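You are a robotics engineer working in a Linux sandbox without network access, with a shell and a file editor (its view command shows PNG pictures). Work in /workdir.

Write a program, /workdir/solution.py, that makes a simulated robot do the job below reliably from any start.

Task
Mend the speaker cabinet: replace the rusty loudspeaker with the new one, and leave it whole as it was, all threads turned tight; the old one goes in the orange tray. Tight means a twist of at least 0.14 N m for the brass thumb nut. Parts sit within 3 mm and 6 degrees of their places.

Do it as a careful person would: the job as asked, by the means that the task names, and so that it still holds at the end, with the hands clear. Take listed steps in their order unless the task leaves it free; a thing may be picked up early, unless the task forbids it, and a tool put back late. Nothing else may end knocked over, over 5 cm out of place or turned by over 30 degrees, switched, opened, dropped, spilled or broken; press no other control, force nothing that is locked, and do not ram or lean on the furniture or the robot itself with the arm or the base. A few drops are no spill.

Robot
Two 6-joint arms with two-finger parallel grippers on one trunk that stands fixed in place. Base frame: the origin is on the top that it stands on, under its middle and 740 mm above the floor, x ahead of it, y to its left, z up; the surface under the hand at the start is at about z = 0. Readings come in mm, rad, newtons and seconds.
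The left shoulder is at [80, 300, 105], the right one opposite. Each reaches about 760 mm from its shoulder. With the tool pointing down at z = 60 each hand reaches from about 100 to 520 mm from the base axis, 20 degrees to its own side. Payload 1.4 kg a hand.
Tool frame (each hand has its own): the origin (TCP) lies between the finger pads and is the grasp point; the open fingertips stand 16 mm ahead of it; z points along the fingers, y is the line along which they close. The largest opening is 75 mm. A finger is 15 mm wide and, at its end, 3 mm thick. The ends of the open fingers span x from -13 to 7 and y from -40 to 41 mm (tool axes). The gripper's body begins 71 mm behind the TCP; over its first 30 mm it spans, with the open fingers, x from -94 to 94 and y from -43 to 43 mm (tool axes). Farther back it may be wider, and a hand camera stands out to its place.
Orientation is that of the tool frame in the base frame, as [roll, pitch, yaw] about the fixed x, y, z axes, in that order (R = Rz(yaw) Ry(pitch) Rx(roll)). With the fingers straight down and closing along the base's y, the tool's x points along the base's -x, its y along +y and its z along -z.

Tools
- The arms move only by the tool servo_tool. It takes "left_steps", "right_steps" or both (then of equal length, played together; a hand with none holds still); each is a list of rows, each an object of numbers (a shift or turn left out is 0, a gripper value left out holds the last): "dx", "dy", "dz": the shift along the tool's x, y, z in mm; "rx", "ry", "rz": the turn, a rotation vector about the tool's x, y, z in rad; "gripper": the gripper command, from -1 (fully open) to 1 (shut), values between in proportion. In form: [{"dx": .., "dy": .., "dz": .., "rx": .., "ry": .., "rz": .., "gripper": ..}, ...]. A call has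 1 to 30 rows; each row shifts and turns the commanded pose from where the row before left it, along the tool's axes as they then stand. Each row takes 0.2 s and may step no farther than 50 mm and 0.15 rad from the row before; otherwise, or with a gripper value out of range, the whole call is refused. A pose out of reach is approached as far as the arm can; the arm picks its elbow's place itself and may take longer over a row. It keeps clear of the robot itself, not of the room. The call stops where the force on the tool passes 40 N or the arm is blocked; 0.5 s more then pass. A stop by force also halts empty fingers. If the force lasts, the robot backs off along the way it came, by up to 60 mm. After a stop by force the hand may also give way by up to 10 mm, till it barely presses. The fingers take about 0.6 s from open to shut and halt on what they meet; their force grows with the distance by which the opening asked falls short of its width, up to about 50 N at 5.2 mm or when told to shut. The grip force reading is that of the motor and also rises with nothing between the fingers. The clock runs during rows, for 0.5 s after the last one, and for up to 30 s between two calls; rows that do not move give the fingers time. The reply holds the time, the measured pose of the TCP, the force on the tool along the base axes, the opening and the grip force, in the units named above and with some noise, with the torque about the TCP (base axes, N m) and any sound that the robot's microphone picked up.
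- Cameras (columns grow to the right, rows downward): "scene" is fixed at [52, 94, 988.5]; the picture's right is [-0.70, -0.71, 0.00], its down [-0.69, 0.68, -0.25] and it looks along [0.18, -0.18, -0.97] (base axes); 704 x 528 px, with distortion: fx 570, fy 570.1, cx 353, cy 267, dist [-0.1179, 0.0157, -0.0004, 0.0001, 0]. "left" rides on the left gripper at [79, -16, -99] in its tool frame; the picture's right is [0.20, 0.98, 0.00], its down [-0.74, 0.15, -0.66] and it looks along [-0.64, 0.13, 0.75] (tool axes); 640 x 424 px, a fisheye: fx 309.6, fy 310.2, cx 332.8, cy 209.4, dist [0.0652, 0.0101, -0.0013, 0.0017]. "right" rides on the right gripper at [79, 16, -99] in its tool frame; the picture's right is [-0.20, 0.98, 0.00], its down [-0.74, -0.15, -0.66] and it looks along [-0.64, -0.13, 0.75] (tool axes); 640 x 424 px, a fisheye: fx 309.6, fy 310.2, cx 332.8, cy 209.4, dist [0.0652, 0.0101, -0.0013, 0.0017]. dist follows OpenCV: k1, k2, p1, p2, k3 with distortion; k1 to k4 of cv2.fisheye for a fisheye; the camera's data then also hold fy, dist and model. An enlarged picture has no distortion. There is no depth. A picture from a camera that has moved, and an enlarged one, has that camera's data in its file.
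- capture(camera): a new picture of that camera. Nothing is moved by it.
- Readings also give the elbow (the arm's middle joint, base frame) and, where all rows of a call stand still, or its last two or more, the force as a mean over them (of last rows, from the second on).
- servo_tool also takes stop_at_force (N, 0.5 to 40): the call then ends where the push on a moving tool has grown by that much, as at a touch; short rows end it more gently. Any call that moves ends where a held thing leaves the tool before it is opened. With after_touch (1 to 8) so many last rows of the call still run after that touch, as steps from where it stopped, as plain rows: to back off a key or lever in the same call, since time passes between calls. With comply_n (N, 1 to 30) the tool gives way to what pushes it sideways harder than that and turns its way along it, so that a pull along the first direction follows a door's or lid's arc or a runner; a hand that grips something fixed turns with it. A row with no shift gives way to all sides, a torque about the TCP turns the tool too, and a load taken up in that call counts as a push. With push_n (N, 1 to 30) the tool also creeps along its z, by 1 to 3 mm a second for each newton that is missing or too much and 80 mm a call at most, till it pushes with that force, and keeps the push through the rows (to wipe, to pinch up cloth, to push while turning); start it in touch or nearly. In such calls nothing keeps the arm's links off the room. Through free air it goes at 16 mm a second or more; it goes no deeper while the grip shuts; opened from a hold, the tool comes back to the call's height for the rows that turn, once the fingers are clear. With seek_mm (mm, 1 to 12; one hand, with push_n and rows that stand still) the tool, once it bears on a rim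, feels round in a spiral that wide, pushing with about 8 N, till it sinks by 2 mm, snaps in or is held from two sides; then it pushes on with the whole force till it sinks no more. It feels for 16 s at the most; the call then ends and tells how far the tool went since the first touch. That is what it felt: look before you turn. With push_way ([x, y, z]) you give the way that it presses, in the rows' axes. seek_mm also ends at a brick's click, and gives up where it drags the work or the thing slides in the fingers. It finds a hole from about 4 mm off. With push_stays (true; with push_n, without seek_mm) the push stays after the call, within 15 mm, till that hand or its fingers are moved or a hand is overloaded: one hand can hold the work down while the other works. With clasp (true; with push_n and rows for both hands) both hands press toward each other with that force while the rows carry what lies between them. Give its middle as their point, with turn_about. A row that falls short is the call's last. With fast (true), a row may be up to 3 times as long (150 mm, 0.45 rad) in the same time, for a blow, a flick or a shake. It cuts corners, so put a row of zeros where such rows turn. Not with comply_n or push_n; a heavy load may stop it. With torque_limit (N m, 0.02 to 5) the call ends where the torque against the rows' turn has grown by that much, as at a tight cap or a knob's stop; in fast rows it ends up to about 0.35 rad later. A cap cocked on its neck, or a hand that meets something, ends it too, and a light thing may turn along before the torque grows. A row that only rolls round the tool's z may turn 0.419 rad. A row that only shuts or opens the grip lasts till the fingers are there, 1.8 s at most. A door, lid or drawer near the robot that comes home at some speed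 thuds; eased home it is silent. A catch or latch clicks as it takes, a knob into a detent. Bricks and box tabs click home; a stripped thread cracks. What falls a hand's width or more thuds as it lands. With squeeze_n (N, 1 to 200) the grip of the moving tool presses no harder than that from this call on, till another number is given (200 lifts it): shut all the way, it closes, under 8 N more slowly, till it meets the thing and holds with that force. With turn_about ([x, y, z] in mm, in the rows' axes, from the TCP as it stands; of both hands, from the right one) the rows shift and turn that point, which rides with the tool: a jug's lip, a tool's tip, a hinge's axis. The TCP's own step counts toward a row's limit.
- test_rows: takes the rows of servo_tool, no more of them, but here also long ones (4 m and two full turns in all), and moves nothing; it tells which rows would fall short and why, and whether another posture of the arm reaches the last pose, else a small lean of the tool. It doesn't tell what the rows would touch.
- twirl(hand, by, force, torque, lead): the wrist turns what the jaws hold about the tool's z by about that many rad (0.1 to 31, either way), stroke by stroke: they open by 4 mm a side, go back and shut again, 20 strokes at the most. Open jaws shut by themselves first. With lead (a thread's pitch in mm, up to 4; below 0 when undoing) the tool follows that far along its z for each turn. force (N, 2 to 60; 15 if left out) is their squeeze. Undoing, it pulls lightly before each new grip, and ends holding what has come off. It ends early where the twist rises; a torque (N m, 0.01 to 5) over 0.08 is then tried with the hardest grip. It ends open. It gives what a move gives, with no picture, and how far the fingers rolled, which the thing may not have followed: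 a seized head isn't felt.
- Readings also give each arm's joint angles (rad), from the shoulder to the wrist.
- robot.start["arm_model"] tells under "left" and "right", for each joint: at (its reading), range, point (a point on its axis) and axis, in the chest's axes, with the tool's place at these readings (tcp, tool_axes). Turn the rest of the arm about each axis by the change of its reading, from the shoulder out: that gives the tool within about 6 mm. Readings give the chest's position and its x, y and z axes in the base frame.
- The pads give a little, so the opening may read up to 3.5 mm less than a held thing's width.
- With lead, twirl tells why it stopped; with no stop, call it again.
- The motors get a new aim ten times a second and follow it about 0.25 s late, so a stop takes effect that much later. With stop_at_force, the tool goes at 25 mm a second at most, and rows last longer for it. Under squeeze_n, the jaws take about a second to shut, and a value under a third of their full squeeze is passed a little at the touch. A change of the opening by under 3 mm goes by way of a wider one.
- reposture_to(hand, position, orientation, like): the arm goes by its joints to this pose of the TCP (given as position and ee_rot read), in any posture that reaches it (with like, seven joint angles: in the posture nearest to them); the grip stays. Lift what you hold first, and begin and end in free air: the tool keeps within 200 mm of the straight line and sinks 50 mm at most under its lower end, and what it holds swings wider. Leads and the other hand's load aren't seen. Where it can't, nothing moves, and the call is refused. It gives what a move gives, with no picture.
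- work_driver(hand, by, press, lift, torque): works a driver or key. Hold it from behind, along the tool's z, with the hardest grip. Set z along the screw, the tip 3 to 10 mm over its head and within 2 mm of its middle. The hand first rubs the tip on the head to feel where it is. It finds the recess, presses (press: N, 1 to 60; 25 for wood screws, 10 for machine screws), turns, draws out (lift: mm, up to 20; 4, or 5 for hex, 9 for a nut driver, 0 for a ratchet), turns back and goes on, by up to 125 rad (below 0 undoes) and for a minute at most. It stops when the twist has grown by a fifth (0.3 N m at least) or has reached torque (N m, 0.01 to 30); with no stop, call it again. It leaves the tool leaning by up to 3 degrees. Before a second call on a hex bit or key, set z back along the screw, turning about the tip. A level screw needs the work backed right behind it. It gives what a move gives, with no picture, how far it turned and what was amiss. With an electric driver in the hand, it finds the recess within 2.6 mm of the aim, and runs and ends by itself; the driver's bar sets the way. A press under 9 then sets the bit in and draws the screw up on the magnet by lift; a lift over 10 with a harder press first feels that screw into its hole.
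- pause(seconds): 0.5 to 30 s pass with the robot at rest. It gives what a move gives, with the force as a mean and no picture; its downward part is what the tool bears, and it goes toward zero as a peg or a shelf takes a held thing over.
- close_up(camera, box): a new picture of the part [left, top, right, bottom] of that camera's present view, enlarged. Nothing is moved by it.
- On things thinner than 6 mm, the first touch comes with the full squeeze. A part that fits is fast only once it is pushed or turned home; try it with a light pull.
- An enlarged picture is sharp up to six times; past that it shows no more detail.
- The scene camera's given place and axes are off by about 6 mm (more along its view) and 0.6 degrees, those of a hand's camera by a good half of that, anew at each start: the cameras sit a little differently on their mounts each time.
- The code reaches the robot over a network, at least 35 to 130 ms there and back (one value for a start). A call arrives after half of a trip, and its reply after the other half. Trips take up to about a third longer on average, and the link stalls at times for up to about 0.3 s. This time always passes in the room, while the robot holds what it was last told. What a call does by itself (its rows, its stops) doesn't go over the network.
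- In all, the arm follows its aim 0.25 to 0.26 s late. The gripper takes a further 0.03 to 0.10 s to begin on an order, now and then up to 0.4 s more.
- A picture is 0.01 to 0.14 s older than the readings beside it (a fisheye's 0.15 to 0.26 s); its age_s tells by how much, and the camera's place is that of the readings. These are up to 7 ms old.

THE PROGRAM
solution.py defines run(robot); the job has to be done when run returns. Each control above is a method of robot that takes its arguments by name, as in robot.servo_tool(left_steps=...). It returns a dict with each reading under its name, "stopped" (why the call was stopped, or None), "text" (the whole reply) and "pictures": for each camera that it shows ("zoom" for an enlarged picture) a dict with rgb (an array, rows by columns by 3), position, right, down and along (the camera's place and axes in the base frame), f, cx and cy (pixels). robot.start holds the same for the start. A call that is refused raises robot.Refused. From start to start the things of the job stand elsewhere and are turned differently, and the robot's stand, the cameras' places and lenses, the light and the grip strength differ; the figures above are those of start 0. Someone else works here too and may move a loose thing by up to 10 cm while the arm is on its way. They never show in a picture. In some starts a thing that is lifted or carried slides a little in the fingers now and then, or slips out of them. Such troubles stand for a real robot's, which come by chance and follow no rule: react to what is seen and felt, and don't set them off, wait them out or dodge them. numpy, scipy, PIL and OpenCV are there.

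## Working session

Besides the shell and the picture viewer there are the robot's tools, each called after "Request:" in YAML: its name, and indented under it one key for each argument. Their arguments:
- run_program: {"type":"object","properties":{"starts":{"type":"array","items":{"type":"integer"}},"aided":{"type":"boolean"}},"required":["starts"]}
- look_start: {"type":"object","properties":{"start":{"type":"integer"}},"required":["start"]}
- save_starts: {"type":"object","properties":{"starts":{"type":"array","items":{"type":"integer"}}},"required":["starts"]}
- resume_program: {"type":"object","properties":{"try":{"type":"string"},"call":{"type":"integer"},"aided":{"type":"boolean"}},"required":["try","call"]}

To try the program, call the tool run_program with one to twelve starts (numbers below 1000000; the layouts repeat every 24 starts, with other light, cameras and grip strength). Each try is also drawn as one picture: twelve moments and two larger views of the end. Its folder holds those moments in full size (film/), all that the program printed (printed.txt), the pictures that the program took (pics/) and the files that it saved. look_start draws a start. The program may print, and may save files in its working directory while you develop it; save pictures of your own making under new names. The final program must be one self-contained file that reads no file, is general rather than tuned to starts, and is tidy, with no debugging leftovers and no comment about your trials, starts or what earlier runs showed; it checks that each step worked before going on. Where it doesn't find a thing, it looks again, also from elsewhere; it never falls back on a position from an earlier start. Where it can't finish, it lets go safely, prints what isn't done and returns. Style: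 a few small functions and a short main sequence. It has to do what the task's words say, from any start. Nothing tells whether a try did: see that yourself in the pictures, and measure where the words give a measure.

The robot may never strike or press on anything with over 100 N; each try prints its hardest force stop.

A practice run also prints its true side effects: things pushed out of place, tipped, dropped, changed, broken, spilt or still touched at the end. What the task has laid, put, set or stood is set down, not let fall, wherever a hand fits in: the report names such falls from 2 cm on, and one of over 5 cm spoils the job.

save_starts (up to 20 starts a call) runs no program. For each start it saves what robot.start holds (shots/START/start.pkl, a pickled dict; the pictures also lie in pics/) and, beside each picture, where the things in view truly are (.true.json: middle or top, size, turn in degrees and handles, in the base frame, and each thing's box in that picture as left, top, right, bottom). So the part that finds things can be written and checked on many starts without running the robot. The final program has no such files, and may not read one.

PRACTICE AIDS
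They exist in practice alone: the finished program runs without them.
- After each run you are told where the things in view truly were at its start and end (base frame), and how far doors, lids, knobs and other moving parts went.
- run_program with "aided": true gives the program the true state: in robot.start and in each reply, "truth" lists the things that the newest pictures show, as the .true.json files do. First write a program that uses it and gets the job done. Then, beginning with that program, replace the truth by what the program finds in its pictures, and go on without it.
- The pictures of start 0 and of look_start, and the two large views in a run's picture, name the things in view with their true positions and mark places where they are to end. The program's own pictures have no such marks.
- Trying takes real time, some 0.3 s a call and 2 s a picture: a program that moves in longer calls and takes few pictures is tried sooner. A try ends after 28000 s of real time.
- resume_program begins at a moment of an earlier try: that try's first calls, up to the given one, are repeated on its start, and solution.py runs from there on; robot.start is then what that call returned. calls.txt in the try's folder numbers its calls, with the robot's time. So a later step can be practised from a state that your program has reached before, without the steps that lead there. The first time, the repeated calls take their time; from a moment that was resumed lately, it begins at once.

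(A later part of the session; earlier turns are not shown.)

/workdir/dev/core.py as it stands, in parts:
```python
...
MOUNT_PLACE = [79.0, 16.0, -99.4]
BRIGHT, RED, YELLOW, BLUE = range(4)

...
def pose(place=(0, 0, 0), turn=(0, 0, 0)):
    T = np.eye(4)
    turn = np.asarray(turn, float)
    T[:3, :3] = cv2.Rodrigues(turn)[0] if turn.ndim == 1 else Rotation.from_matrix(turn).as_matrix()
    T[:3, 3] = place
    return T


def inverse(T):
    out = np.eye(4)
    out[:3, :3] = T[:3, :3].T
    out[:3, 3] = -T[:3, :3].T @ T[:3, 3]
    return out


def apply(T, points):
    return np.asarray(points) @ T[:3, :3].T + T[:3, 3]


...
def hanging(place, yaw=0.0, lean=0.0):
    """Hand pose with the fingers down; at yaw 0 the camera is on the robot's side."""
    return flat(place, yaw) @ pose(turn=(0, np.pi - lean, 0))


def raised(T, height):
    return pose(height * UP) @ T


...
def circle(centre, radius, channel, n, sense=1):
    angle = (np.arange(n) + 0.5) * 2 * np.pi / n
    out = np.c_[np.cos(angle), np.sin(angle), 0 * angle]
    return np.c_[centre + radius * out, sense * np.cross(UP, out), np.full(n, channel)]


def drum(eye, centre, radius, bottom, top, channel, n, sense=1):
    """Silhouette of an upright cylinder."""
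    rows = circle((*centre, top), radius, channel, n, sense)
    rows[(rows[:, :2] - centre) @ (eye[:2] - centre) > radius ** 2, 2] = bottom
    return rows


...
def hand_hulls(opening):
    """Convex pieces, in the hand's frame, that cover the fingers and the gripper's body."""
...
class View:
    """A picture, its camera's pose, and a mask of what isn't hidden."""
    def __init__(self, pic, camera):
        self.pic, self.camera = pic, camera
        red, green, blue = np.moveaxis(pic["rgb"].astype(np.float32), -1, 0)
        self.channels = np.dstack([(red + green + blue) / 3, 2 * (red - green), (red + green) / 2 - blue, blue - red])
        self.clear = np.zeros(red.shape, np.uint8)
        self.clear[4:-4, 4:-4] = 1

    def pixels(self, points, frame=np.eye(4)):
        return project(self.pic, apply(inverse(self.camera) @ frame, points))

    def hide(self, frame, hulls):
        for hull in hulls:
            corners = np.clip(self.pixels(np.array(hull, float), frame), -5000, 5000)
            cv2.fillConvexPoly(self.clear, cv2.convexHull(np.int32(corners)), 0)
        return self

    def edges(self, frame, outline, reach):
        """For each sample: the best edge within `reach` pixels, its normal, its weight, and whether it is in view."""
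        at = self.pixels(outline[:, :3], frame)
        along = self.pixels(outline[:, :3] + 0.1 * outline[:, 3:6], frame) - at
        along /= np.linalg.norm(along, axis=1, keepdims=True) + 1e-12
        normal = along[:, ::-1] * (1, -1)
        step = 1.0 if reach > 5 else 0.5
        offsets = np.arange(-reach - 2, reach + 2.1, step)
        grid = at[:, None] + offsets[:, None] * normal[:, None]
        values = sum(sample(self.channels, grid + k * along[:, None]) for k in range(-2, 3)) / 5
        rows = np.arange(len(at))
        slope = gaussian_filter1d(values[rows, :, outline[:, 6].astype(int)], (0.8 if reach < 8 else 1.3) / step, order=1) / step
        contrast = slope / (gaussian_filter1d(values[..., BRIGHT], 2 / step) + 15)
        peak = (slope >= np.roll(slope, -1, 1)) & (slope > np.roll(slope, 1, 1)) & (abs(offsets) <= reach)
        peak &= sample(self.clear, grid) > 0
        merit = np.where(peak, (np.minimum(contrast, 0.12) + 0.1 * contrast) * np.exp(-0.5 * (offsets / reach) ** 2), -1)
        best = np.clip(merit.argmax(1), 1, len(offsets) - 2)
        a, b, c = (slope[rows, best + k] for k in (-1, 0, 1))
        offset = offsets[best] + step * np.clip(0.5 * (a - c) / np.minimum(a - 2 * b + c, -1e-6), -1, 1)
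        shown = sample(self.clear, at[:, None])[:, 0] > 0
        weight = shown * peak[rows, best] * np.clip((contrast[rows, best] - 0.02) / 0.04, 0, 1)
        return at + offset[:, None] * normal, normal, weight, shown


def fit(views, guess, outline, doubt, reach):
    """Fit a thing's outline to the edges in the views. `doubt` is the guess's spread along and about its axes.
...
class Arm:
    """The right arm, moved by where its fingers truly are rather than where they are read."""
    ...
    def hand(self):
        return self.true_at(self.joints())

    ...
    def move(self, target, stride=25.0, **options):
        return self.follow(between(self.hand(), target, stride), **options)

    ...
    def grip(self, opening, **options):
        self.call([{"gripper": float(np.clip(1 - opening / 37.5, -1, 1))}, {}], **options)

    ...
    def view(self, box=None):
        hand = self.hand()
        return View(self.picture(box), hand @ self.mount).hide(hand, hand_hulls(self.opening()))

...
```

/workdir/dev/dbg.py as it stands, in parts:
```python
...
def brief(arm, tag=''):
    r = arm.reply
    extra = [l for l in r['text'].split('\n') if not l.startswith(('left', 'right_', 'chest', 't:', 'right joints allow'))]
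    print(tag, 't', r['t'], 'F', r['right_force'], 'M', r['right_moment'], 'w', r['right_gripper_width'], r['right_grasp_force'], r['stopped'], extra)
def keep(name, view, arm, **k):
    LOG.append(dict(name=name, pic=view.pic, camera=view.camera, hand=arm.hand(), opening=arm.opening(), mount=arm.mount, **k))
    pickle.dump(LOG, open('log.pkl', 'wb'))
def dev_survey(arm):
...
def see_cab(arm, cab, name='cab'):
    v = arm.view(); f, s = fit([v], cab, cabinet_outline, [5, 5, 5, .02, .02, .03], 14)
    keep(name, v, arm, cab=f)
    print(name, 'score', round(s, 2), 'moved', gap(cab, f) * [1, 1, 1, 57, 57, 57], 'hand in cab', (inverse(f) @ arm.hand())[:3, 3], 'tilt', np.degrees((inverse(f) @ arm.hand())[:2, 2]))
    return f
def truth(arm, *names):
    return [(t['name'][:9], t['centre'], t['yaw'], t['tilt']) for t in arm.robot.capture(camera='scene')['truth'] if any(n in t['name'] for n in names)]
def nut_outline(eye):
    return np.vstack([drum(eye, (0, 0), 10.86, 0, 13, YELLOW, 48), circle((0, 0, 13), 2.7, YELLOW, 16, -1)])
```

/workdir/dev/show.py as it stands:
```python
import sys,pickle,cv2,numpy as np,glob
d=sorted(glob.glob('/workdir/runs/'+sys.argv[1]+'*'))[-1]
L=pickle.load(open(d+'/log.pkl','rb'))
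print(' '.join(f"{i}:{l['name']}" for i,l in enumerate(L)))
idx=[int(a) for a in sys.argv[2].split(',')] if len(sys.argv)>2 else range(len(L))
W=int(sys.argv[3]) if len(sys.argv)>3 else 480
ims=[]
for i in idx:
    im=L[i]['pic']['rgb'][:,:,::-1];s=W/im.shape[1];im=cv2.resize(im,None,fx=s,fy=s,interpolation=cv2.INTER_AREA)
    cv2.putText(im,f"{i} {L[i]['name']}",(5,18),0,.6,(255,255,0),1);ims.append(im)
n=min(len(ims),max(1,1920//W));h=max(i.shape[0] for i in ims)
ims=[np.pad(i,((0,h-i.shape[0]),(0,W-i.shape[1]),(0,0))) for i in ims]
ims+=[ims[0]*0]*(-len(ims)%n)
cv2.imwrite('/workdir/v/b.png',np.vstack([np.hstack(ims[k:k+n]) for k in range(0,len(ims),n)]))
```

View /workdir/v/b.png

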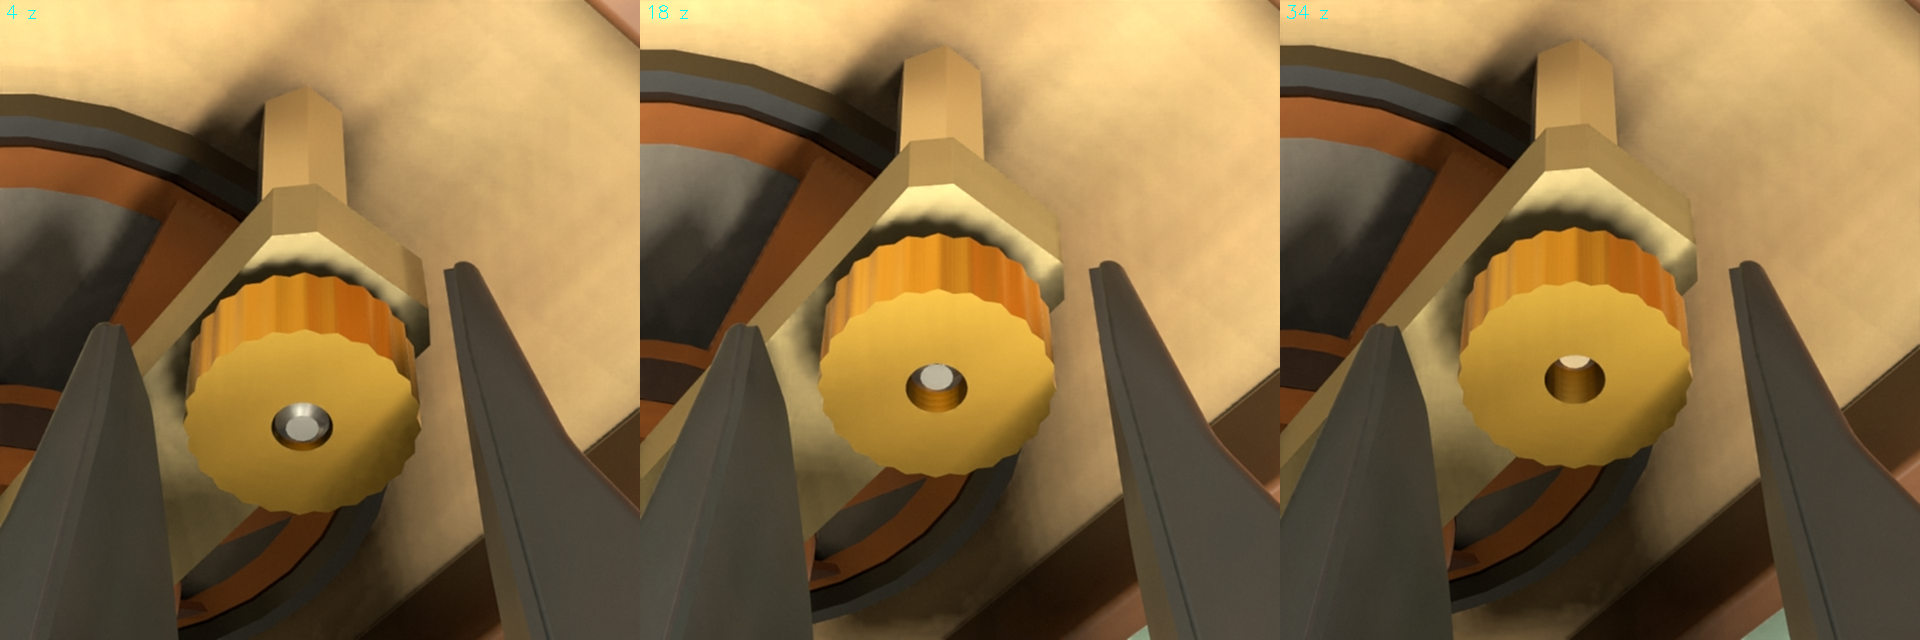

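```bash
cd /workdir/dev; python3 - <<'EOF'
s=open('dbg.py').read()
s=s.replace("mount=arm.mount, **k))","mount=arm.mount, errors=arm.errors, t=arm.reply['t'], **k))")
s+='''
def resumed(robot, run, t=None):
    import glob
    d = sorted(glob.glob('/workdir/runs/%s*' % run))[-1]
    s0 = pickle.load(open('/workdir/shots/%d/start.pkl' % (int(d.split('start')[-1]) % 24), 'rb'))
    st = dict(robot.start)
    class R:
        def __getattr__(self, n): return getattr(robot, n)
    r = R(); r.start = {**s0, **st, 'arm_model': s0['arm_model'], 'chest position': s0['chest position']}
    arm = Arm(r)
    arm.reply = robot.pause(seconds=.5)
    L = [l for l in pickle.load(open(d + '/log.pkl', 'rb')) if 'cab' in l and l['t'] <= arm.reply['t']]
    arm.mount, arm.errors = L[-1]['mount'], L[-1]['errors']
    return arm, L[-1]['cab']
'''
open('dbg.py','w').write(s)
EOF
cat > e1.py <<'EOF'
import time
def run(robot):
    arm = Arm(robot)
    cab = dev_survey(arm)
    arm.grip(32)
    def at(z, yaw=0): return cab @ hanging((-60, 0, z), np.pi / 2 + yaw)
    y0, y1 = -1.0, 1.6
    z = 74.5
    for zz in (100, 88, z, z):
        arm.move(at(zz, y0)); cab = see_cab(arm, cab)
    t0 = time.time()
    for k in range(44):
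        arm.grip(0, squeeze_n=30)
        z0 = arm.hand()[2, 3]
        z += .8 * (y1 - y0) / 6.283
        arm.move(at(z + 3, y1))
        rise = arm.hand()[2, 3] - z0
        print(k, 'z', round(z, 1), 'rise', round(rise, 1), 'F', arm.reply['right_force'], [t[1:3] for t in truth(arm, 'nut')][:1] if k % 4 == 0 else '', round(time.time() - t0), arm.reply['t'])
        if k > 10 and rise > 2.2:
            cab = see_cab(arm, cab); keep('z', arm.view([270, 110, 410, 250]), arm)
            arm.move(at(z + 8, y1)); brief(arm)
            cab = see_cab(arm, cab); keep('z', arm.view([270, 110, 410, 250]), arm)
            if (inverse(cab) @ arm.hand())[2, 3] > z + 5: break
            arm.move(at(z, y1))
        arm.grip(32)
        arm.move(at(z, y0))
        if k % 4 == 3: cab = see_cab(arm, cab, ' '); keep('z', arm.view([270, 110, 410, 250]), arm)
    arm.move(at(115, y1)); arm.move(at(115, 0)); cab = see_cab(arm, cab); keep('z', arm.view([270, 60, 410, 250]), arm)
    print(truth(arm, 'nut', 'cab'))
EOF
./mk core.py dbg.py e1.py
```

```text
(no output)
```

Request:
run_program:
  starts: [3]
  aided: true

```text
start 3: the program ran to its end; ended at 249 s after 122 calls; force stops 0; side effects: ls nut is still touched; picture: runs/008_start3/film.png
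truly, at the start (base frame, mm): speaker cabinet middle [246.0, -111.0, 36.0], turned -86.0 degrees; new loudspeaker middle [250.0, -330.0, 19.0], turned 177.0 degrees; clamp bar middle [246.0, -111.0, 53.0], turned -86.0 degrees; brass thumb nut middle [242.0, -51.0, 64.0], turned -86.0 degrees; brass thumb nut middle [250.0, -171.0, 64.0], turned -86.0 degrees; rusty loudspeaker middle [246.0, -111.0, 30.0], turned -86.0 degrees; orange tray top [285.0, 97.0, 4.0], turned -90.0 degrees; purple coil middle [412.0, 300.0, 36.0], turned -80.0 degrees; fuse plug middle [348.0, 300.0, 23.0], turned -90.0 degrees; green coil middle [476.0, 300.0, 36.0], turned -65.0 degrees; black fluted knob middle [412.0, 230.0, 30.0], turned -90.0 degrees; voltage plug middle [348.0, 230.0, 23.0], turned -90.0 degrees; yellow coil middle [476.0, 230.0, 36.0], turned -110.0 degrees; coil block middle [350.0, 265.0, 10.0], turned -90.0 degrees; dial bulb middle [284.0, 300.0, 27.0], turned -90.0 degrees; dial bulb middle [284.0, 230.0, 27.0], turned -90.0 degrees
truly, at the end (base frame, mm): speaker cabinet middle [247.0, -110.0, 36.0], turned -87.0 degrees; new loudspeaker middle [250.0, -330.0, 19.0], turned 177.0 degrees; clamp bar middle [247.0, -110.0, 53.0], turned -87.0 degrees; brass thumb nut middle [241.0, -51.0, 105.0], turned -44.0 degrees; brass thumb nut middle [250.0, -170.0, 64.0], turned -87.0 degrees; rusty loudspeaker middle [247.0, -110.0, 30.0], turned -87.0 degrees; orange tray top [285.0, 97.0, 4.0], turned -90.0 degrees; purple coil middle [412.0, 300.0, 36.0], turned -80.0 degrees; fuse plug middle [348.0, 300.0, 23.0], turned -90.0 degrees; green coil middle [476.0, 300.0, 36.0], turned -65.0 degrees; black fluted knob middle [412.0, 230.0, 30.0], turned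 -90.0 degrees; voltage plug middle [348.0, 230.0, 23.0], turned -90.0 degrees; yellow coil middle [476.0, 230.0, 36.0], turned -110.0 degrees; coil block middle [350.0, 265.0, 10.0], turned -90.0 degrees; dial bulb middle [284.0, 300.0, 27.0], turned -90.0 degrees; dial bulb middle [284.0, 230.0, 27.0], turned -90.0 degrees
 247.39 -111.8 ] [0.21 0.45 0.17 0.09 0.09 0.12]
cab score 0.95 moved [-1.04  1.48 -0.13  0.14  0.01  0.05] hand in cab [-56.31   0.27 100.01] tilt [0.21 0.29]
cab score 0.95 moved [-0.13  0.1   0.09 -0.06  0.14  0.05] hand in cab [-60.93   1.1   88.54] tilt [-0.07  0.21]
cab score 0.93 moved [ 0.46 -0.17 -0.46  0.04  0.03 -0.06] hand in cab [-60.3   -1.01  74.5 ] tilt [ 0.   -0.32]
cab score 0.95 moved [ 0.29 -0.1   0.51 -0.05 -0.2  -0.03] hand in cab [-60.04  -1.16  72.5 ] tilt [-0.08 -0.32]
0 z 74.8 rise 1.6 F [1.3, -0.1, -4.4] [([242.0, -51.0, 65.0], 61.0)] 8 35.0
1 z 75.2 rise 0.4 F [1.8, 1.8, -1.0]  18 47.4
2 z 75.5 rise 1.3 F [-2.5, -3.2, -2.2]  29 59.5
3 z 75.8 rise 1.0 F [3.2, 4.3, -0.1]  40 71.7
  score 0.96 moved [ 0.44  0.43 -0.01  0.27 -0.15 -0.49] hand in cab [-61.04  -0.52  75.91] tilt [ 0.13 -0.04]
4 z 76.2 rise 1.3 F [2.5, 0.9, 0.1] [([243.0, -51.0, 66.0], -73.0)] 54 84.0
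5 z 76.5 rise 1.2 F [1.7, 4.5, 0.7]  65 95.9
6 z 76.8 rise 1.7 F [3.7, 3.4, -2.2]  76 107.9
7 z 77.1 rise 1.2 F [3.6, 3.1, 3.1]  87 119.9
  score 0.95 moved [-0.16 -0.69  0.12 -0.25  0.25 -0.12] hand in cab [-60.94  -0.23  77.79] tilt [-0.2   0.31]
8 z 77.5 rise 1.4 F [1.1, 2.5, 0.0] [([243.0, -51.0, 67.0], 160.0)] 99 132.5
9 z 77.8 rise 1.2 F [-3.3, -5.4, -5.3]  108 144.8
10 z 78.1 rise 1.7 F [0.8, 1.2, -0.2]  116 157.1
11 z 78.5 rise 0.8 F [-2.9, -4.0, -3.1]  125 169.4
  score 0.95 moved [ 0.61 -0.06  0.08  0.02  0.02 -0.19] hand in cab [-58.86  -0.15  78.76] tilt [ 0.34 -0.15]
12 z 78.8 rise 0.9 F [2.7, 4.6, 0.1] [([243.0, -50.0, 69.0], 30.0)] 136 181.9
13 z 79.1 rise 1.3 F [1.1, 3.7, -0.6]  144 193.9
14 z 79.5 rise 1.9 F [2.6, 3.3, -0.1]  154 205.9
15 z 79.8 rise 1.6 F [0.6, 3.7, 0.4]  164 218.1
  score 0.93 moved [-0.5   0.62  0.23 -0.07  0.02  0.21] hand in cab [-58.41   0.89  80.44] tilt [0.45 0.07]
16 z 80.1 rise 1.5 F [2.5, 4.6, 0.3] [([243.0, -51.0, 71.0], -103.0)] 176 230.6
17 z 80.5 rise 4.7 F [1.3, 3.3, 0.7]  185 242.8
cab score 0.91 moved [-0.18 -0.3   0.27  0.   -0.26  0.45] hand in cab [-60.59   0.63  83.67] tilt [-0.07 -0.44]
 t 243.9 F [0.6, 0.6, -1.1] M [0.0, 0.02, -0.02] w 20.5 30.8 None []
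cab score 0.91 moved [-0.08 -0.31  0.31 -0.04 -0.12  0.03] hand in cab [-60.31   0.44  86.58] tilt [-0.22 -0.14]
cab score 0.8 moved [-0.07 -0.18 -0.49  0.04  0.4  -0.68] hand in cab [-59.31  -1.74 115.13] tilt [0.4  0.45]
[('speaker c', [247.0, -110.0, 36.0], -87.0, 0), ('brass thu', [241.0, -51.0, 105.0], -44.0, 0), ('brass thu', [250.0, -170.0, 64.0], -87.0, 0)]
```

```bash
cd /workdir; python3 dev/show.py 008 13,15,17 640; tail -8 runs/008_start3/calls.txt
```

```text
0:cab 1:cab 2:cab 3:cab 4:  5:z 6:  7:z 8:  9:z 10:  11:z 12:cab 13:z 14:cab 15:z 16:cab 17:z
115 243.9 s servo_tool
116 244.1 s capture
117 244.2 s close_up
118 245.4 s servo_tool
119 248.5 s servo_tool
120 248.6 s capture
121 248.8 s close_up
122 249.0 s capture
```

View /workdir/v/b.png

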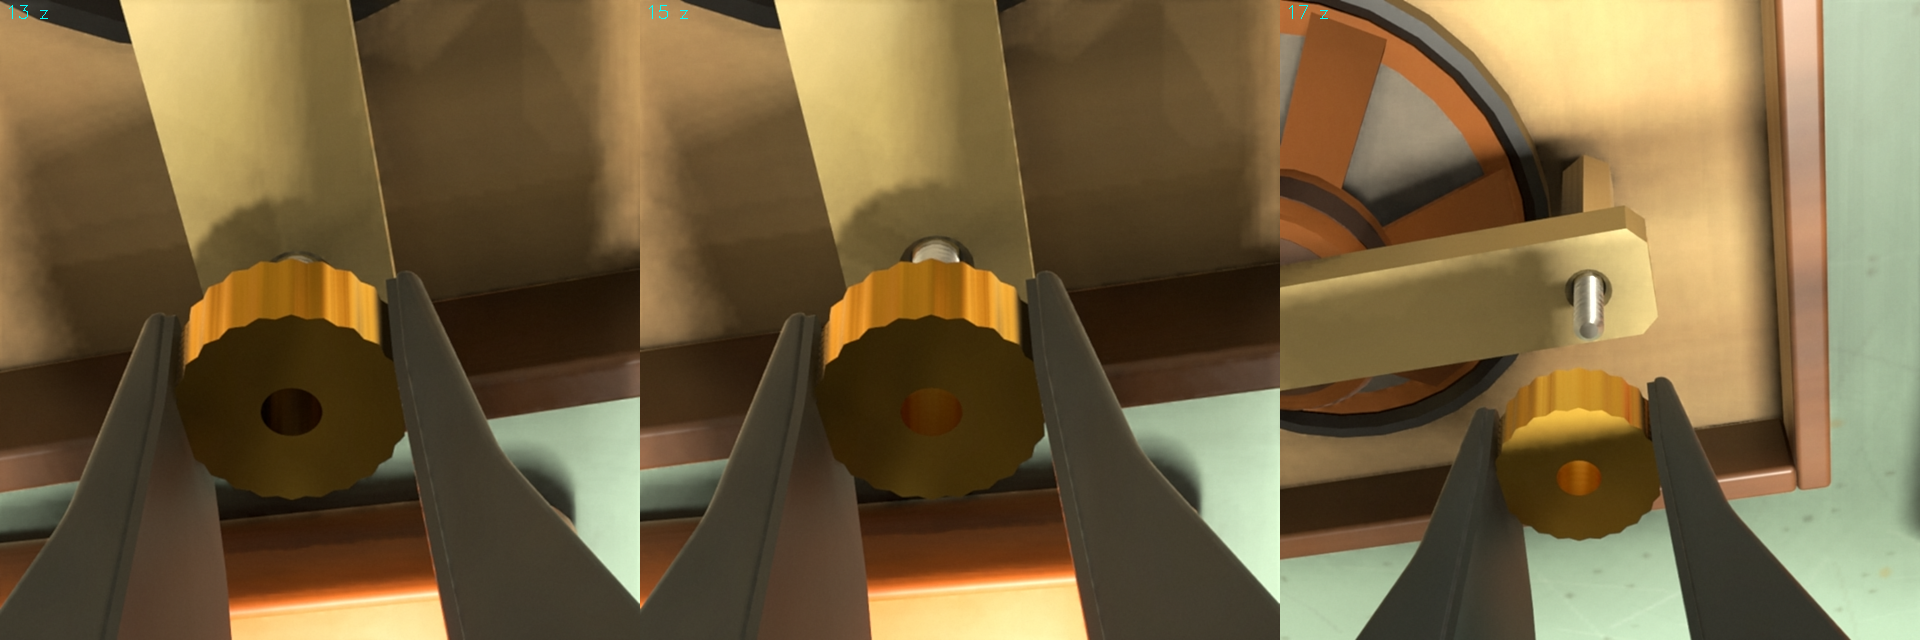

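```bash
cd /workdir/dev; cat > t8.py <<'EOF'
from core import *
import pickle
L=pickle.load(open('../runs/008_start3/log.pkl','rb'));L7=pickle.load(open('../runs/007_start3/log.pkl','rb'))
L4=pickle.load(open('../runs/004_start0/log.pkl','rb'))
ps=[L[13]['pic'],L[17]['pic'],L7[4]['pic'],[q for n,q,r in L4 if n=='zz'][0],[q for n,q,r in L4 if n=='z'][4]]
a=[];b=[]
for p in ps:
    im=cv2.GaussianBlur(p['rgb'].astype(np.float32),(0,0),.8)
    s=((im[...,0]+im[...,1])/2-im[...,2])/((im[...,0]+im[...,1])/2+8)
    a.append(cv2.resize(p['rgb'][:,:,::-1],(384,384)));b.append(cv2.resize(np.dstack([np.uint8(np.clip(s*280,0,255))]*3),(384,384)))
cv2.imwrite('../v/b.png',np.vstack([np.hstack(a),np.hstack(b)]))
EOF
python3 t8.py
```

```text
(no output)
```

View /workdir/v/b.png

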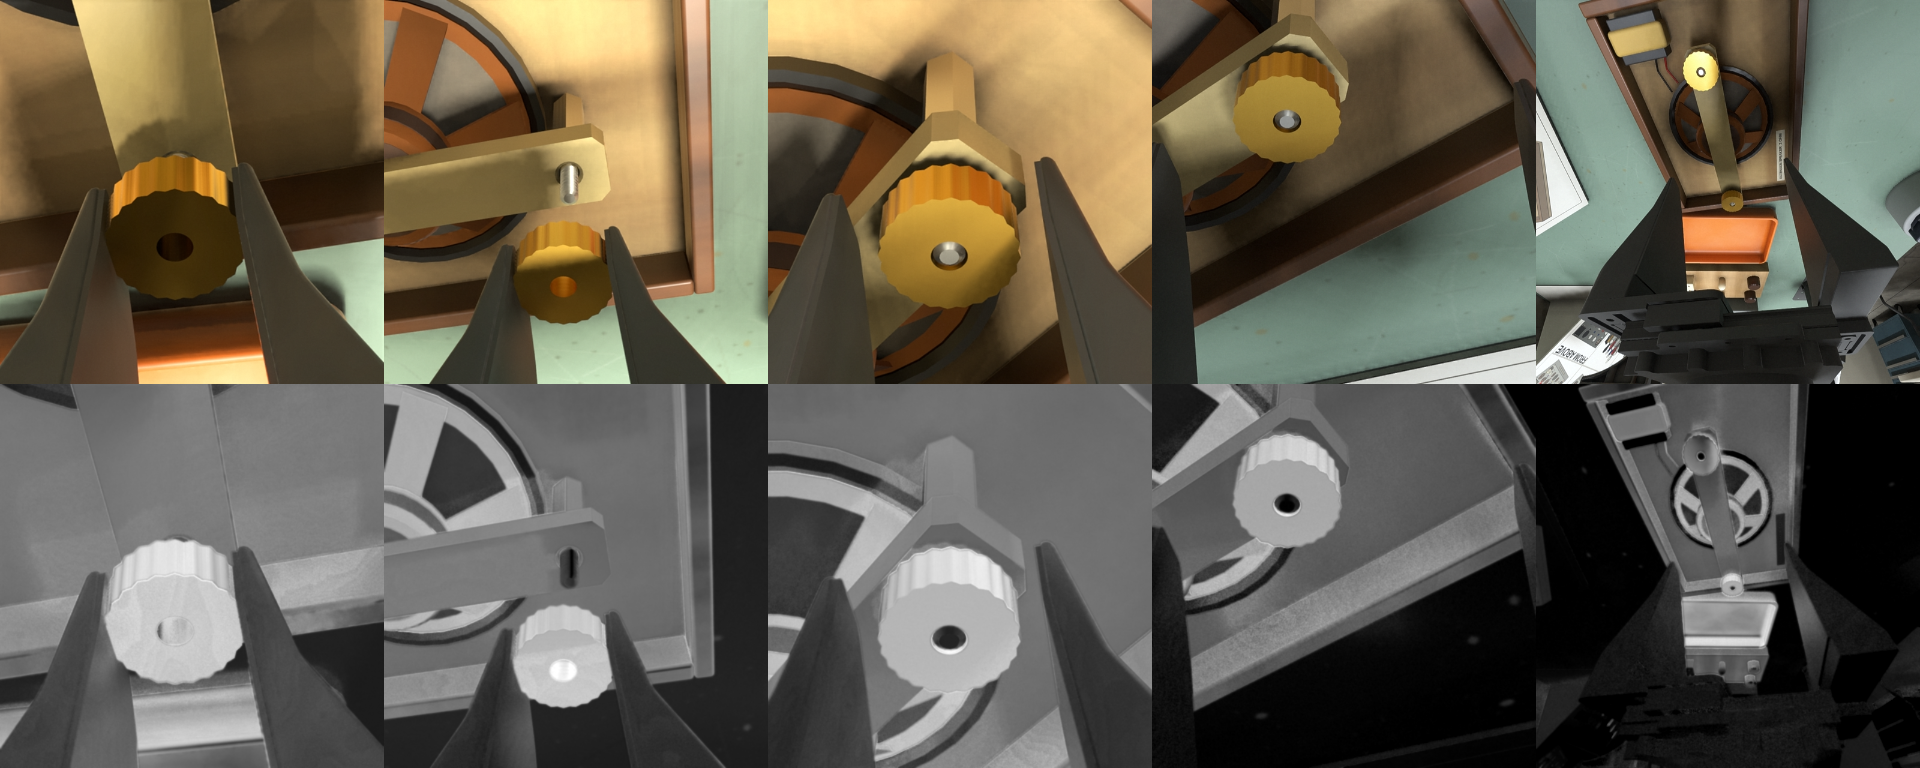

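```bash
cd /workdir/dev; python3 - <<'EOF'
s=open('core.py').read()
s=s.replace("BRIGHT, RED, YELLOW, BLUE = range(4)","BRIGHT, RED, BRASS, BLUE, EITHER = range(5)")
s=s.replace("""        self.channels = np.dstack([(red + green + blue) / 3, 2 * (red - green), (red + green) / 2 - blue, blue - red])
""","""        brass = 150 * (red + green - 2 * blue) / (red + green + 16)
        self.channels = np.dstack([(red + green + blue) / 3, 2 * (red - green), brass, blue - red])
""")
s=s.replace("""        rows = np.arange(len(at))
        slope = gaussian_filter1d(values[rows, :, outline[:, 6].astype(int)], (0.8 if reach < 8 else 1.3) / step, order=1) / step
        contrast = slope / (gaussian_filter1d(values[..., BRIGHT], 2 / step) + 15)
""","""        rows, channel = np.arange(len(at)), outline[:, 6:].astype(int)
        slope = gaussian_filter1d(values[rows, :, channel[:, 0] % EITHER], (0.8 if reach < 8 else 1.3) / step, order=1) / step
        slope = np.where(channel == EITHER, abs(slope), slope)
        contrast = slope / np.where(channel == BRASS, 70, gaussian_filter1d(values[..., BRIGHT], 2 / step) + 15)
""")
open('core.py','w').write(s)
EOF
cat > t9.py <<'EOF'
from core import *
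import pickle
np.set_printoptions(precision=2,suppress=True,linewidth=200)
L=pickle.load(open('../runs/008_start3/log.pkl','rb'));L7=pickle.load(open('../runs/007_start3/log.pkl','rb'))
def mk(r,h,b):
    def f(eye):
        top=circle((0,0,h),r,EITHER,48);top=top[top[:,:2]@eye[:2]>r*r*3]
        return np.vstack([drum(eye,(0,0),r,0,h,BRASS,96),top,circle((0,0,h),b,EITHER,24)])
    return f
prs=[(L7[i-1],L7[i]) for i in (4,8,14,20,26,32)]+[(L[i-1],L[i]) for i in (5,9,13,15)]
def run(r,h,b,show=False):
    tot=0
    for c,z in prs:
        v=View(z['pic'],z['camera']).hide(z['hand'],hand_hulls(z['opening']))
        g=c['cab']@pose((-60,0,(inverse(c['cab'])@z['hand'])[2,3]-16.5))
        f,s=fit([v],g,mk(r,h,b),[3,3,3,.003,.003,.001],28)
        o=mk(r,h,b)(apply(inverse(f),v.camera[:3,3]));q,n,w,sh=v.edges(f,o,6);m=((v.pixels(o[:,:3],f)-q)*n).sum(1)
        tot+=(w*np.exp(-m*m/8)).sum()
        if show:print((inverse(c['cab'])@f)[:3,3],(inverse(z['hand'])@f)[:3,3],round(s,2))
    return tot
for h in (11.5,12,12.5,13,13.5): print(h,[round(run(r,h,b)) for r in (10.7,10.85) for b in (2.6,2.75,2.9)])
run(10.8,12.5,2.75,True)
EOF
python3 t9.py
```

```text
11.5 [713, 698, 684, 724, 711, 697]
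12 [692, 668, 663, 702, 681, 673]
12.5 [660, 659, 645, 667, 663, 644]
13 [609, 635, 619, 619, 667, 633]
13.5 [587, 608, 598, 603, 635, 643]
[-56.62   3.08  54.53] [-4.97 -0.01 19.17] 0.35
[-56.72   2.88  54.7 ] [-3.19 -0.63 21.09] 0.37
[-56.61   2.88  55.76] [-2.54  0.96 20.78] 0.36
[-56.61   3.01  56.14] [-3.99  0.76 22.3 ] 0.36
[-56.71   2.8   57.36] [-3.55 -1.66 21.32] 0.35
[-56.26   2.5   57.83] [-3.38  0.44 21.23] 0.33
[-55.2    1.6   55.17] [-6.   -1.46 20.75] 0.29
[-55.88   1.49  57.98] [-3.31 -0.17 20.79] 0.36
[-58.92   0.51  69.02] [ 1.69  0.02 14.65] 0.47
[-65.13   1.27  64.92] [-4.71 -1.02 21.68] 0.36
```

```bash
cd /workdir/dev; cat > viz.py <<'EOF'
from core import *
import pickle,glob
np.set_printoptions(precision=2,suppress=True,linewidth=200)
def load(run): return pickle.load(open(sorted(glob.glob('/workdir/runs/%s*'%run))[-1]+'/log.pkl','rb'))
def view_of(l): return View(l['pic'],l['camera']).hide(l['hand'],hand_hulls(l['opening']))
def draw(v,f,outline,im=None,s=1,reach=4):
    if im is None:
        im=v.pic['rgb'][:,:,::-1].copy();im[v.clear==0]=im[v.clear==0]*.7+[40,0,0]
        im=cv2.resize(im,None,fx=s,fy=s)
    o=outline(apply(inverse(f),v.camera[:3,3]));q,n,w,sh=v.edges(f,o,reach);at=v.pixels(o[:,:3],f);m=((at-q)*n).sum(1)
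    for u,a,b,c in zip(at,w,m,sh):
        if abs(u).max()<3000: cv2.circle(im,tuple(np.int32(((u+.5)*s-.5)*8)),9,(255,0,0) if not c else (0,255,0) if a>.3 and abs(b)<1.2 else (0,0,255),-1,cv2.LINE_AA,3)
    return im
def sheet(ims,n=3,W=640):
    ims=[cv2.resize(i,None,fx=W/i.shape[1],fy=W/i.shape[1],interpolation=cv2.INTER_AREA) for i in ims]
    h=max(i.shape[0] for i in ims);ims=[np.pad(i,((0,h-i.shape[0]),(0,W-i.shape[1]),(0,0))) for i in ims];n=min(n,len(ims));ims+=[ims[0]*0]*(-len(ims)%n)
    cv2.imwrite('/workdir/v/b.png',np.vstack([np.hstack(ims[k:k+n]) for k in range(0,len(ims),n)]))
EOF
cat > t9.py <<'EOF'
from viz import *
L=load('008');L7=load('007')
def mk(r,h,b):
    def f(eye):
        top=circle((0,0,h),r,EITHER,48);top=top[top[:,:2]@eye[:2]>r*r*3]
        return np.vstack([drum(eye,(0,0),r,0,h,BRASS,96),top,circle((0,0,h),b,EITHER,24)])
    return f
ims=[]
for c,z,zz in [(L7[3],L7[4],58),(L7[19],L7[20],61),(L[12],L[13],68)]:
    v=view_of(z);ims.append(draw(v,c['cab']@pose((-60,0,zz)),mk(10.8,13,2.75)))
sheet(ims)
EOF
python3 t9.py
```

```text
(no output)
```

View /workdir/v/b.png

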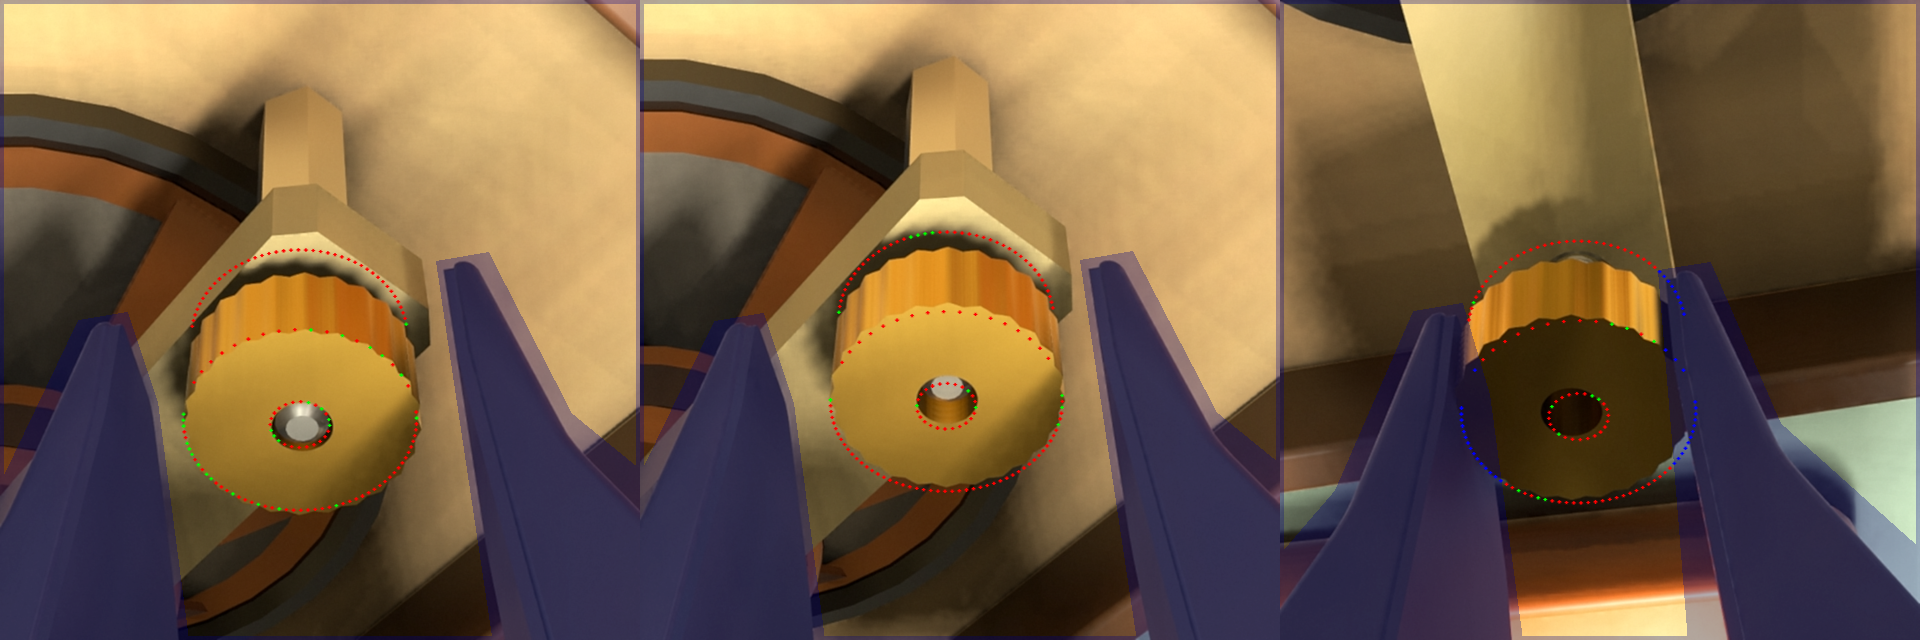

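```bash
cd /workdir/dev; cat > t9.py <<'EOF'
from viz import *
L=load('008');L7=load('007')
def mk(r,h,b):
    def f(eye):
        top=circle((0,0,13),r,EITHER,48);top=top[top[:,:2]@eye[:2]>r*r*3]
        return np.vstack([drum(eye,(0,0),r,h,13,BRASS,96),top,circle((0,0,13),b,EITHER,24)])
    return f
prs=[(L7[i-1],L7[i]) for i in (4,8,14,20,26,32)]+[(L[i-1],L[i]) for i in (5,9,13,15)]
def run(r,h,b,show=False):
    tot=0
    for c,z in prs:
        v=view_of(z)
        g=c['cab']@pose((-60,0,(inverse(c['cab'])@z['hand'])[2,3]-16.5))
        f,s=fit([v],g,mk(r,h,b),[3,3,3,.003,.003,.001],28)
        o=mk(r,h,b)(apply(inverse(f),v.camera[:3,3]));q,n,w,sh=v.edges(f,o,6);m=((v.pixels(o[:,:3],f)-q)*n).sum(1)
        tot+=(w*np.exp(-m*m/8)).sum()
        if show:print((inverse(c['cab'])@f)[:3,3],(inverse(z['hand'])@f)[:3,3],round(s,2))
    return tot
for h in (3,3.5,3.75,4,4.25,4.5): print(h,[round(run(r,h,b)) for r in (10.75,) for b in (2.6,2.75,2.8,2.9)])
run(10.75,4,2.8,True)
EOF
python3 t9.py
cat >> core.py <<'EOF'


def nut_outline(eye):
    top = circle((0, 0, 13), 10.75, EITHER, 48)
    return np.vstack([drum(eye, (0, 0), 10.75, 4, 13, BRASS, 96), top[top[:, :2] @ eye[:2] > 350], circle((0, 0, 13), 2.8, EITHER, 24)])
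EOF
python3 - <<'EOF'
s=open('/workdir/dev/dbg.py').read()
a=s.index('def nut_outline');b=s.index('\ndef resumed')
open('/workdir/dev/dbg.py','w').write(s[:a]+s[b:])
EOF
cat > e2.py <<'EOF'
BOX = [240, 90, 440, 290]
def run(robot):
    arm, cab = resumed(robot, '008')
    def held():
        v = arm.view(BOX); f, s = fit([v], arm.hand() @ pose((0, 0, 16.5), (0, np.pi, 0)), nut_outline, [3, .3, 3, .003, .05, .001], 20)
        keep('z', v, arm); return inverse(arm.hand()) @ f, s
    def look():
        nonlocal cab
        v = arm.view(); cab, s = fit([v], cab, cabinet_outline, [5, 5, 5, .02, .02, .03], 9); keep('cab', v, arm, cab=cab)
        return (inverse(cab) @ arm.hand() @ G)[:3, 3] - (-60, 0, 0)
    G, s = held(); print(G[:3, 3], np.degrees(G[:2, 2]), s)
    def at(x, y, z, yaw=0):
        T = cab @ hanging((-60 + x, y, z), np.pi / 2 + yaw); return T @ pose(-G[:3, 3])
    for off in (0, 1, -1.6, 2.3, -3):
        for i in range(7):
            arm.move(at(off * .6, off * .8, 73.5)); p = look()
            if np.hypot(p[0] - off * .6, p[1] - off * .8) < .35 and abs(p[2] - 73.5) < 1: break
        print('off', off, 'iters', i + 1, p)
        for z in (69, 65, 61):
            arm.move(raised(arm.hand(), -4), 2); print('    ', look(), arm.reply['right_force'])
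        G2, s = held(); print('    held', G2[:3, 3], np.degrees(G2[:2, 2]), s); G = G2
        arm.move(raised(arm.hand(), 13))
    print(truth(arm, 'nut', 'cab'))
EOF
./mk core.py dbg.py e2.py
```

```text
3 [874, 925, 918, 913]
3.5 [928, 999, 1002, 984]
3.75 [935, 1005, 1014, 994]
4 [916, 987, 996, 970]
4.25 [886, 956, 962, 937]
4.5 [836, 901, 903, 873]
[-61.07  -0.63  59.84] [ 0.75  0.98 13.87] 0.61
[-60.97  -0.68  59.93] [ 2.26  0.38 15.85] 0.61
[-60.91  -0.69  61.07] [ 2.92  1.91 15.41] 0.61
[-61.36  -1.06  62.17] [ 2.11  1.8  16.19] 0.52
[-61.28  -0.87  62.88] [ 2.17 -0.46 15.78] 0.53
[-61.01  -1.37  63.62] [ 2.56  1.6  15.36] 0.58
[-61.06  -0.78  61.3 ] [ 0.18 -0.18 14.61] 0.6
[-61.29  -0.81  63.58] [ 2.44  0.88 15.16] 0.59
[-58.99   0.47  68.47] [ 1.62  0.05 15.2 ] 0.71
[-58.86   0.35  71.22] [ 1.5   0.09 15.35] 0.63
```

Request:
resume_program:
  try: "runs/008_start3"
  call: 122
  aided: true

```text
start 3: the program ran to its end; ended at 296 s after 87 calls; force stops 0; side effects: ls nut is still touched; picture: runs/009_start3/film.png
truly, at the start (base frame, mm): speaker cabinet middle [246.0, -111.0, 36.0], turned -86.0 degrees; new loudspeaker middle [250.0, -330.0, 19.0], turned 177.0 degrees; clamp bar middle [246.0, -111.0, 53.0], turned -86.0 degrees; brass thumb nut middle [242.0, -51.0, 64.0], turned -86.0 degrees; brass thumb nut middle [250.0, -171.0, 64.0], turned -86.0 degrees; rusty loudspeaker middle [246.0, -111.0, 30.0], turned -86.0 degrees; orange tray top [285.0, 97.0, 4.0], turned -90.0 degrees; purple coil middle [412.0, 300.0, 36.0], turned -80.0 degrees; fuse plug middle [348.0, 300.0, 23.0], turned -90.0 degrees; green coil middle [476.0, 300.0, 36.0], turned -65.0 degrees; black fluted knob middle [412.0,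 230.0, 30.0], turned -90.0 degrees; voltage plug middle [348.0, 230.0, 23.0], turned -90.0 degrees; yellow coil middle [476.0, 230.0, 36.0], turned -110.0 degrees; coil block middle [350.0, 265.0, 10.0], turned -90.0 degrees; dial bulb middle [284.0, 300.0, 27.0], turned -90.0 degrees; dial bulb middle [284.0, 230.0, 27.0], turned -90.0 degrees
truly, at the end (base frame, mm): speaker cabinet middle [251.0, -107.0, 36.0], turned -89.0 degrees; new loudspeaker middle [250.0, -330.0, 19.0], turned 177.0 degrees; clamp bar middle [251.0, -108.0, 53.0], turned -89.0 degrees; brass thumb nut middle [244.0, -45.0, 84.0], turned -49.0 degrees; brass thumb nut middle [252.0, -167.0, 64.0], turned -89.0 degrees; rusty loudspeaker middle [251.0, -107.0, 30.0], turned -89.0 degrees; orange tray top [285.0, 97.0, 4.0], turned -90.0 degrees; purple coil middle [412.0, 300.0, 36.0], turned -80.0 degrees; fuse plug middle [348.0, 300.0, 23.0], turned -90.0 degrees; green coil middle [476.0, 300.0, 36.0], turned -65.0 degrees; black fluted knob middle [412.0, 230.0, 30.0], turned -90.0 degrees; voltage plug middle [348.0, 230.0, 23.0], turned -90.0 degrees; yellow coil middle [476.0, 230.0, 36.0], turned -110.0 degrees; coil block middle [350.0, 265.0, 10.0], turned -90.0 degrees; dial bulb middle [284.0, 300.0, 27.0], turned -90.0 degrees; dial bulb middle [284.0, 230.0, 27.0], turned -90.0 degrees
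[ 1.06  0.03 15.96] [ 0.08 -0.01] 0.7733171161852385
off 0 iters 2 [ 0.    0.1  72.52]
     [ 0.11  0.03 68.94] [-1.7, 0.2, 0.0]
     [-0.13 -0.17 64.98] [0.1, 0.4, 1.1]
     [-0.22 -0.54 63.73] [2.3, 2.8, 9.3]
    held [ 2.11  0.29 14.5 ] [0.52 0.02] 0.681273602424784
off 1 iters 3 [ 0.58  0.61 74.37]
     [ 0.49  0.52 73.75] [2.8, 1.6, 8.3]
     [ 0.07 -1.24 68.43] [-0.4, 0.3, 1.2]
     [-0.5  -1.66 65.8 ] [1.9, 2.4, 6.8]
    held [ 2.26  0.31 15.05] [-0.08  0.04] 0.7732289091069647
off -1.6 iters 4 [-0.64 -1.29 73.86]
     [-0.51 -1.98 70.09] [-0.6, -0.7, 0.7]
     [-0.45 -1.62 65.85] [0.4, -0.3, 2.1]
     [-0.49 -1.63 65.76] [4.8, 1.9, 14.3]
    held [ 2.38  0.31 15.47] [-0.6   0.02] 0.7060733192845394
off 2.3 iters 7 [ 2.11  2.18 73.85]
     [ 2.08  2.08 73.81] [2.6, -0.6, 11.4]
     [ 1.88  2.57 71.52] [4.6, -1.8, 16.6]
     [ 1.33  3.52 68.11] [3.4, -1.8, 17.1]
    held [-2.66 -0.49 18.87] [-5.47 -0.02] 0.32216692943962255
off -3 iters 6 [-1.87 -2.06 73.07]
     [-0.97 -2.73 69.33] [0.9, 0.9, 0.7]
     [-0.54 -3.83 65.76] [0.8, 2.2, 2.7]
     [-0.67 -3.91 65.46] [2.7, 1.8, 12.2]
    held [-1.79 -0.43 18.4 ] [-7.27 -0.03] 0.4426052840714602
[('speaker c', [251.0, -107.0, 36.0], -89.0, 0), ('brass thu', [244.0, -45.0, 84.0], -49.0, 21), ('brass thu', [252.0, -167.0, 64.0], -89.0, 0)]
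```

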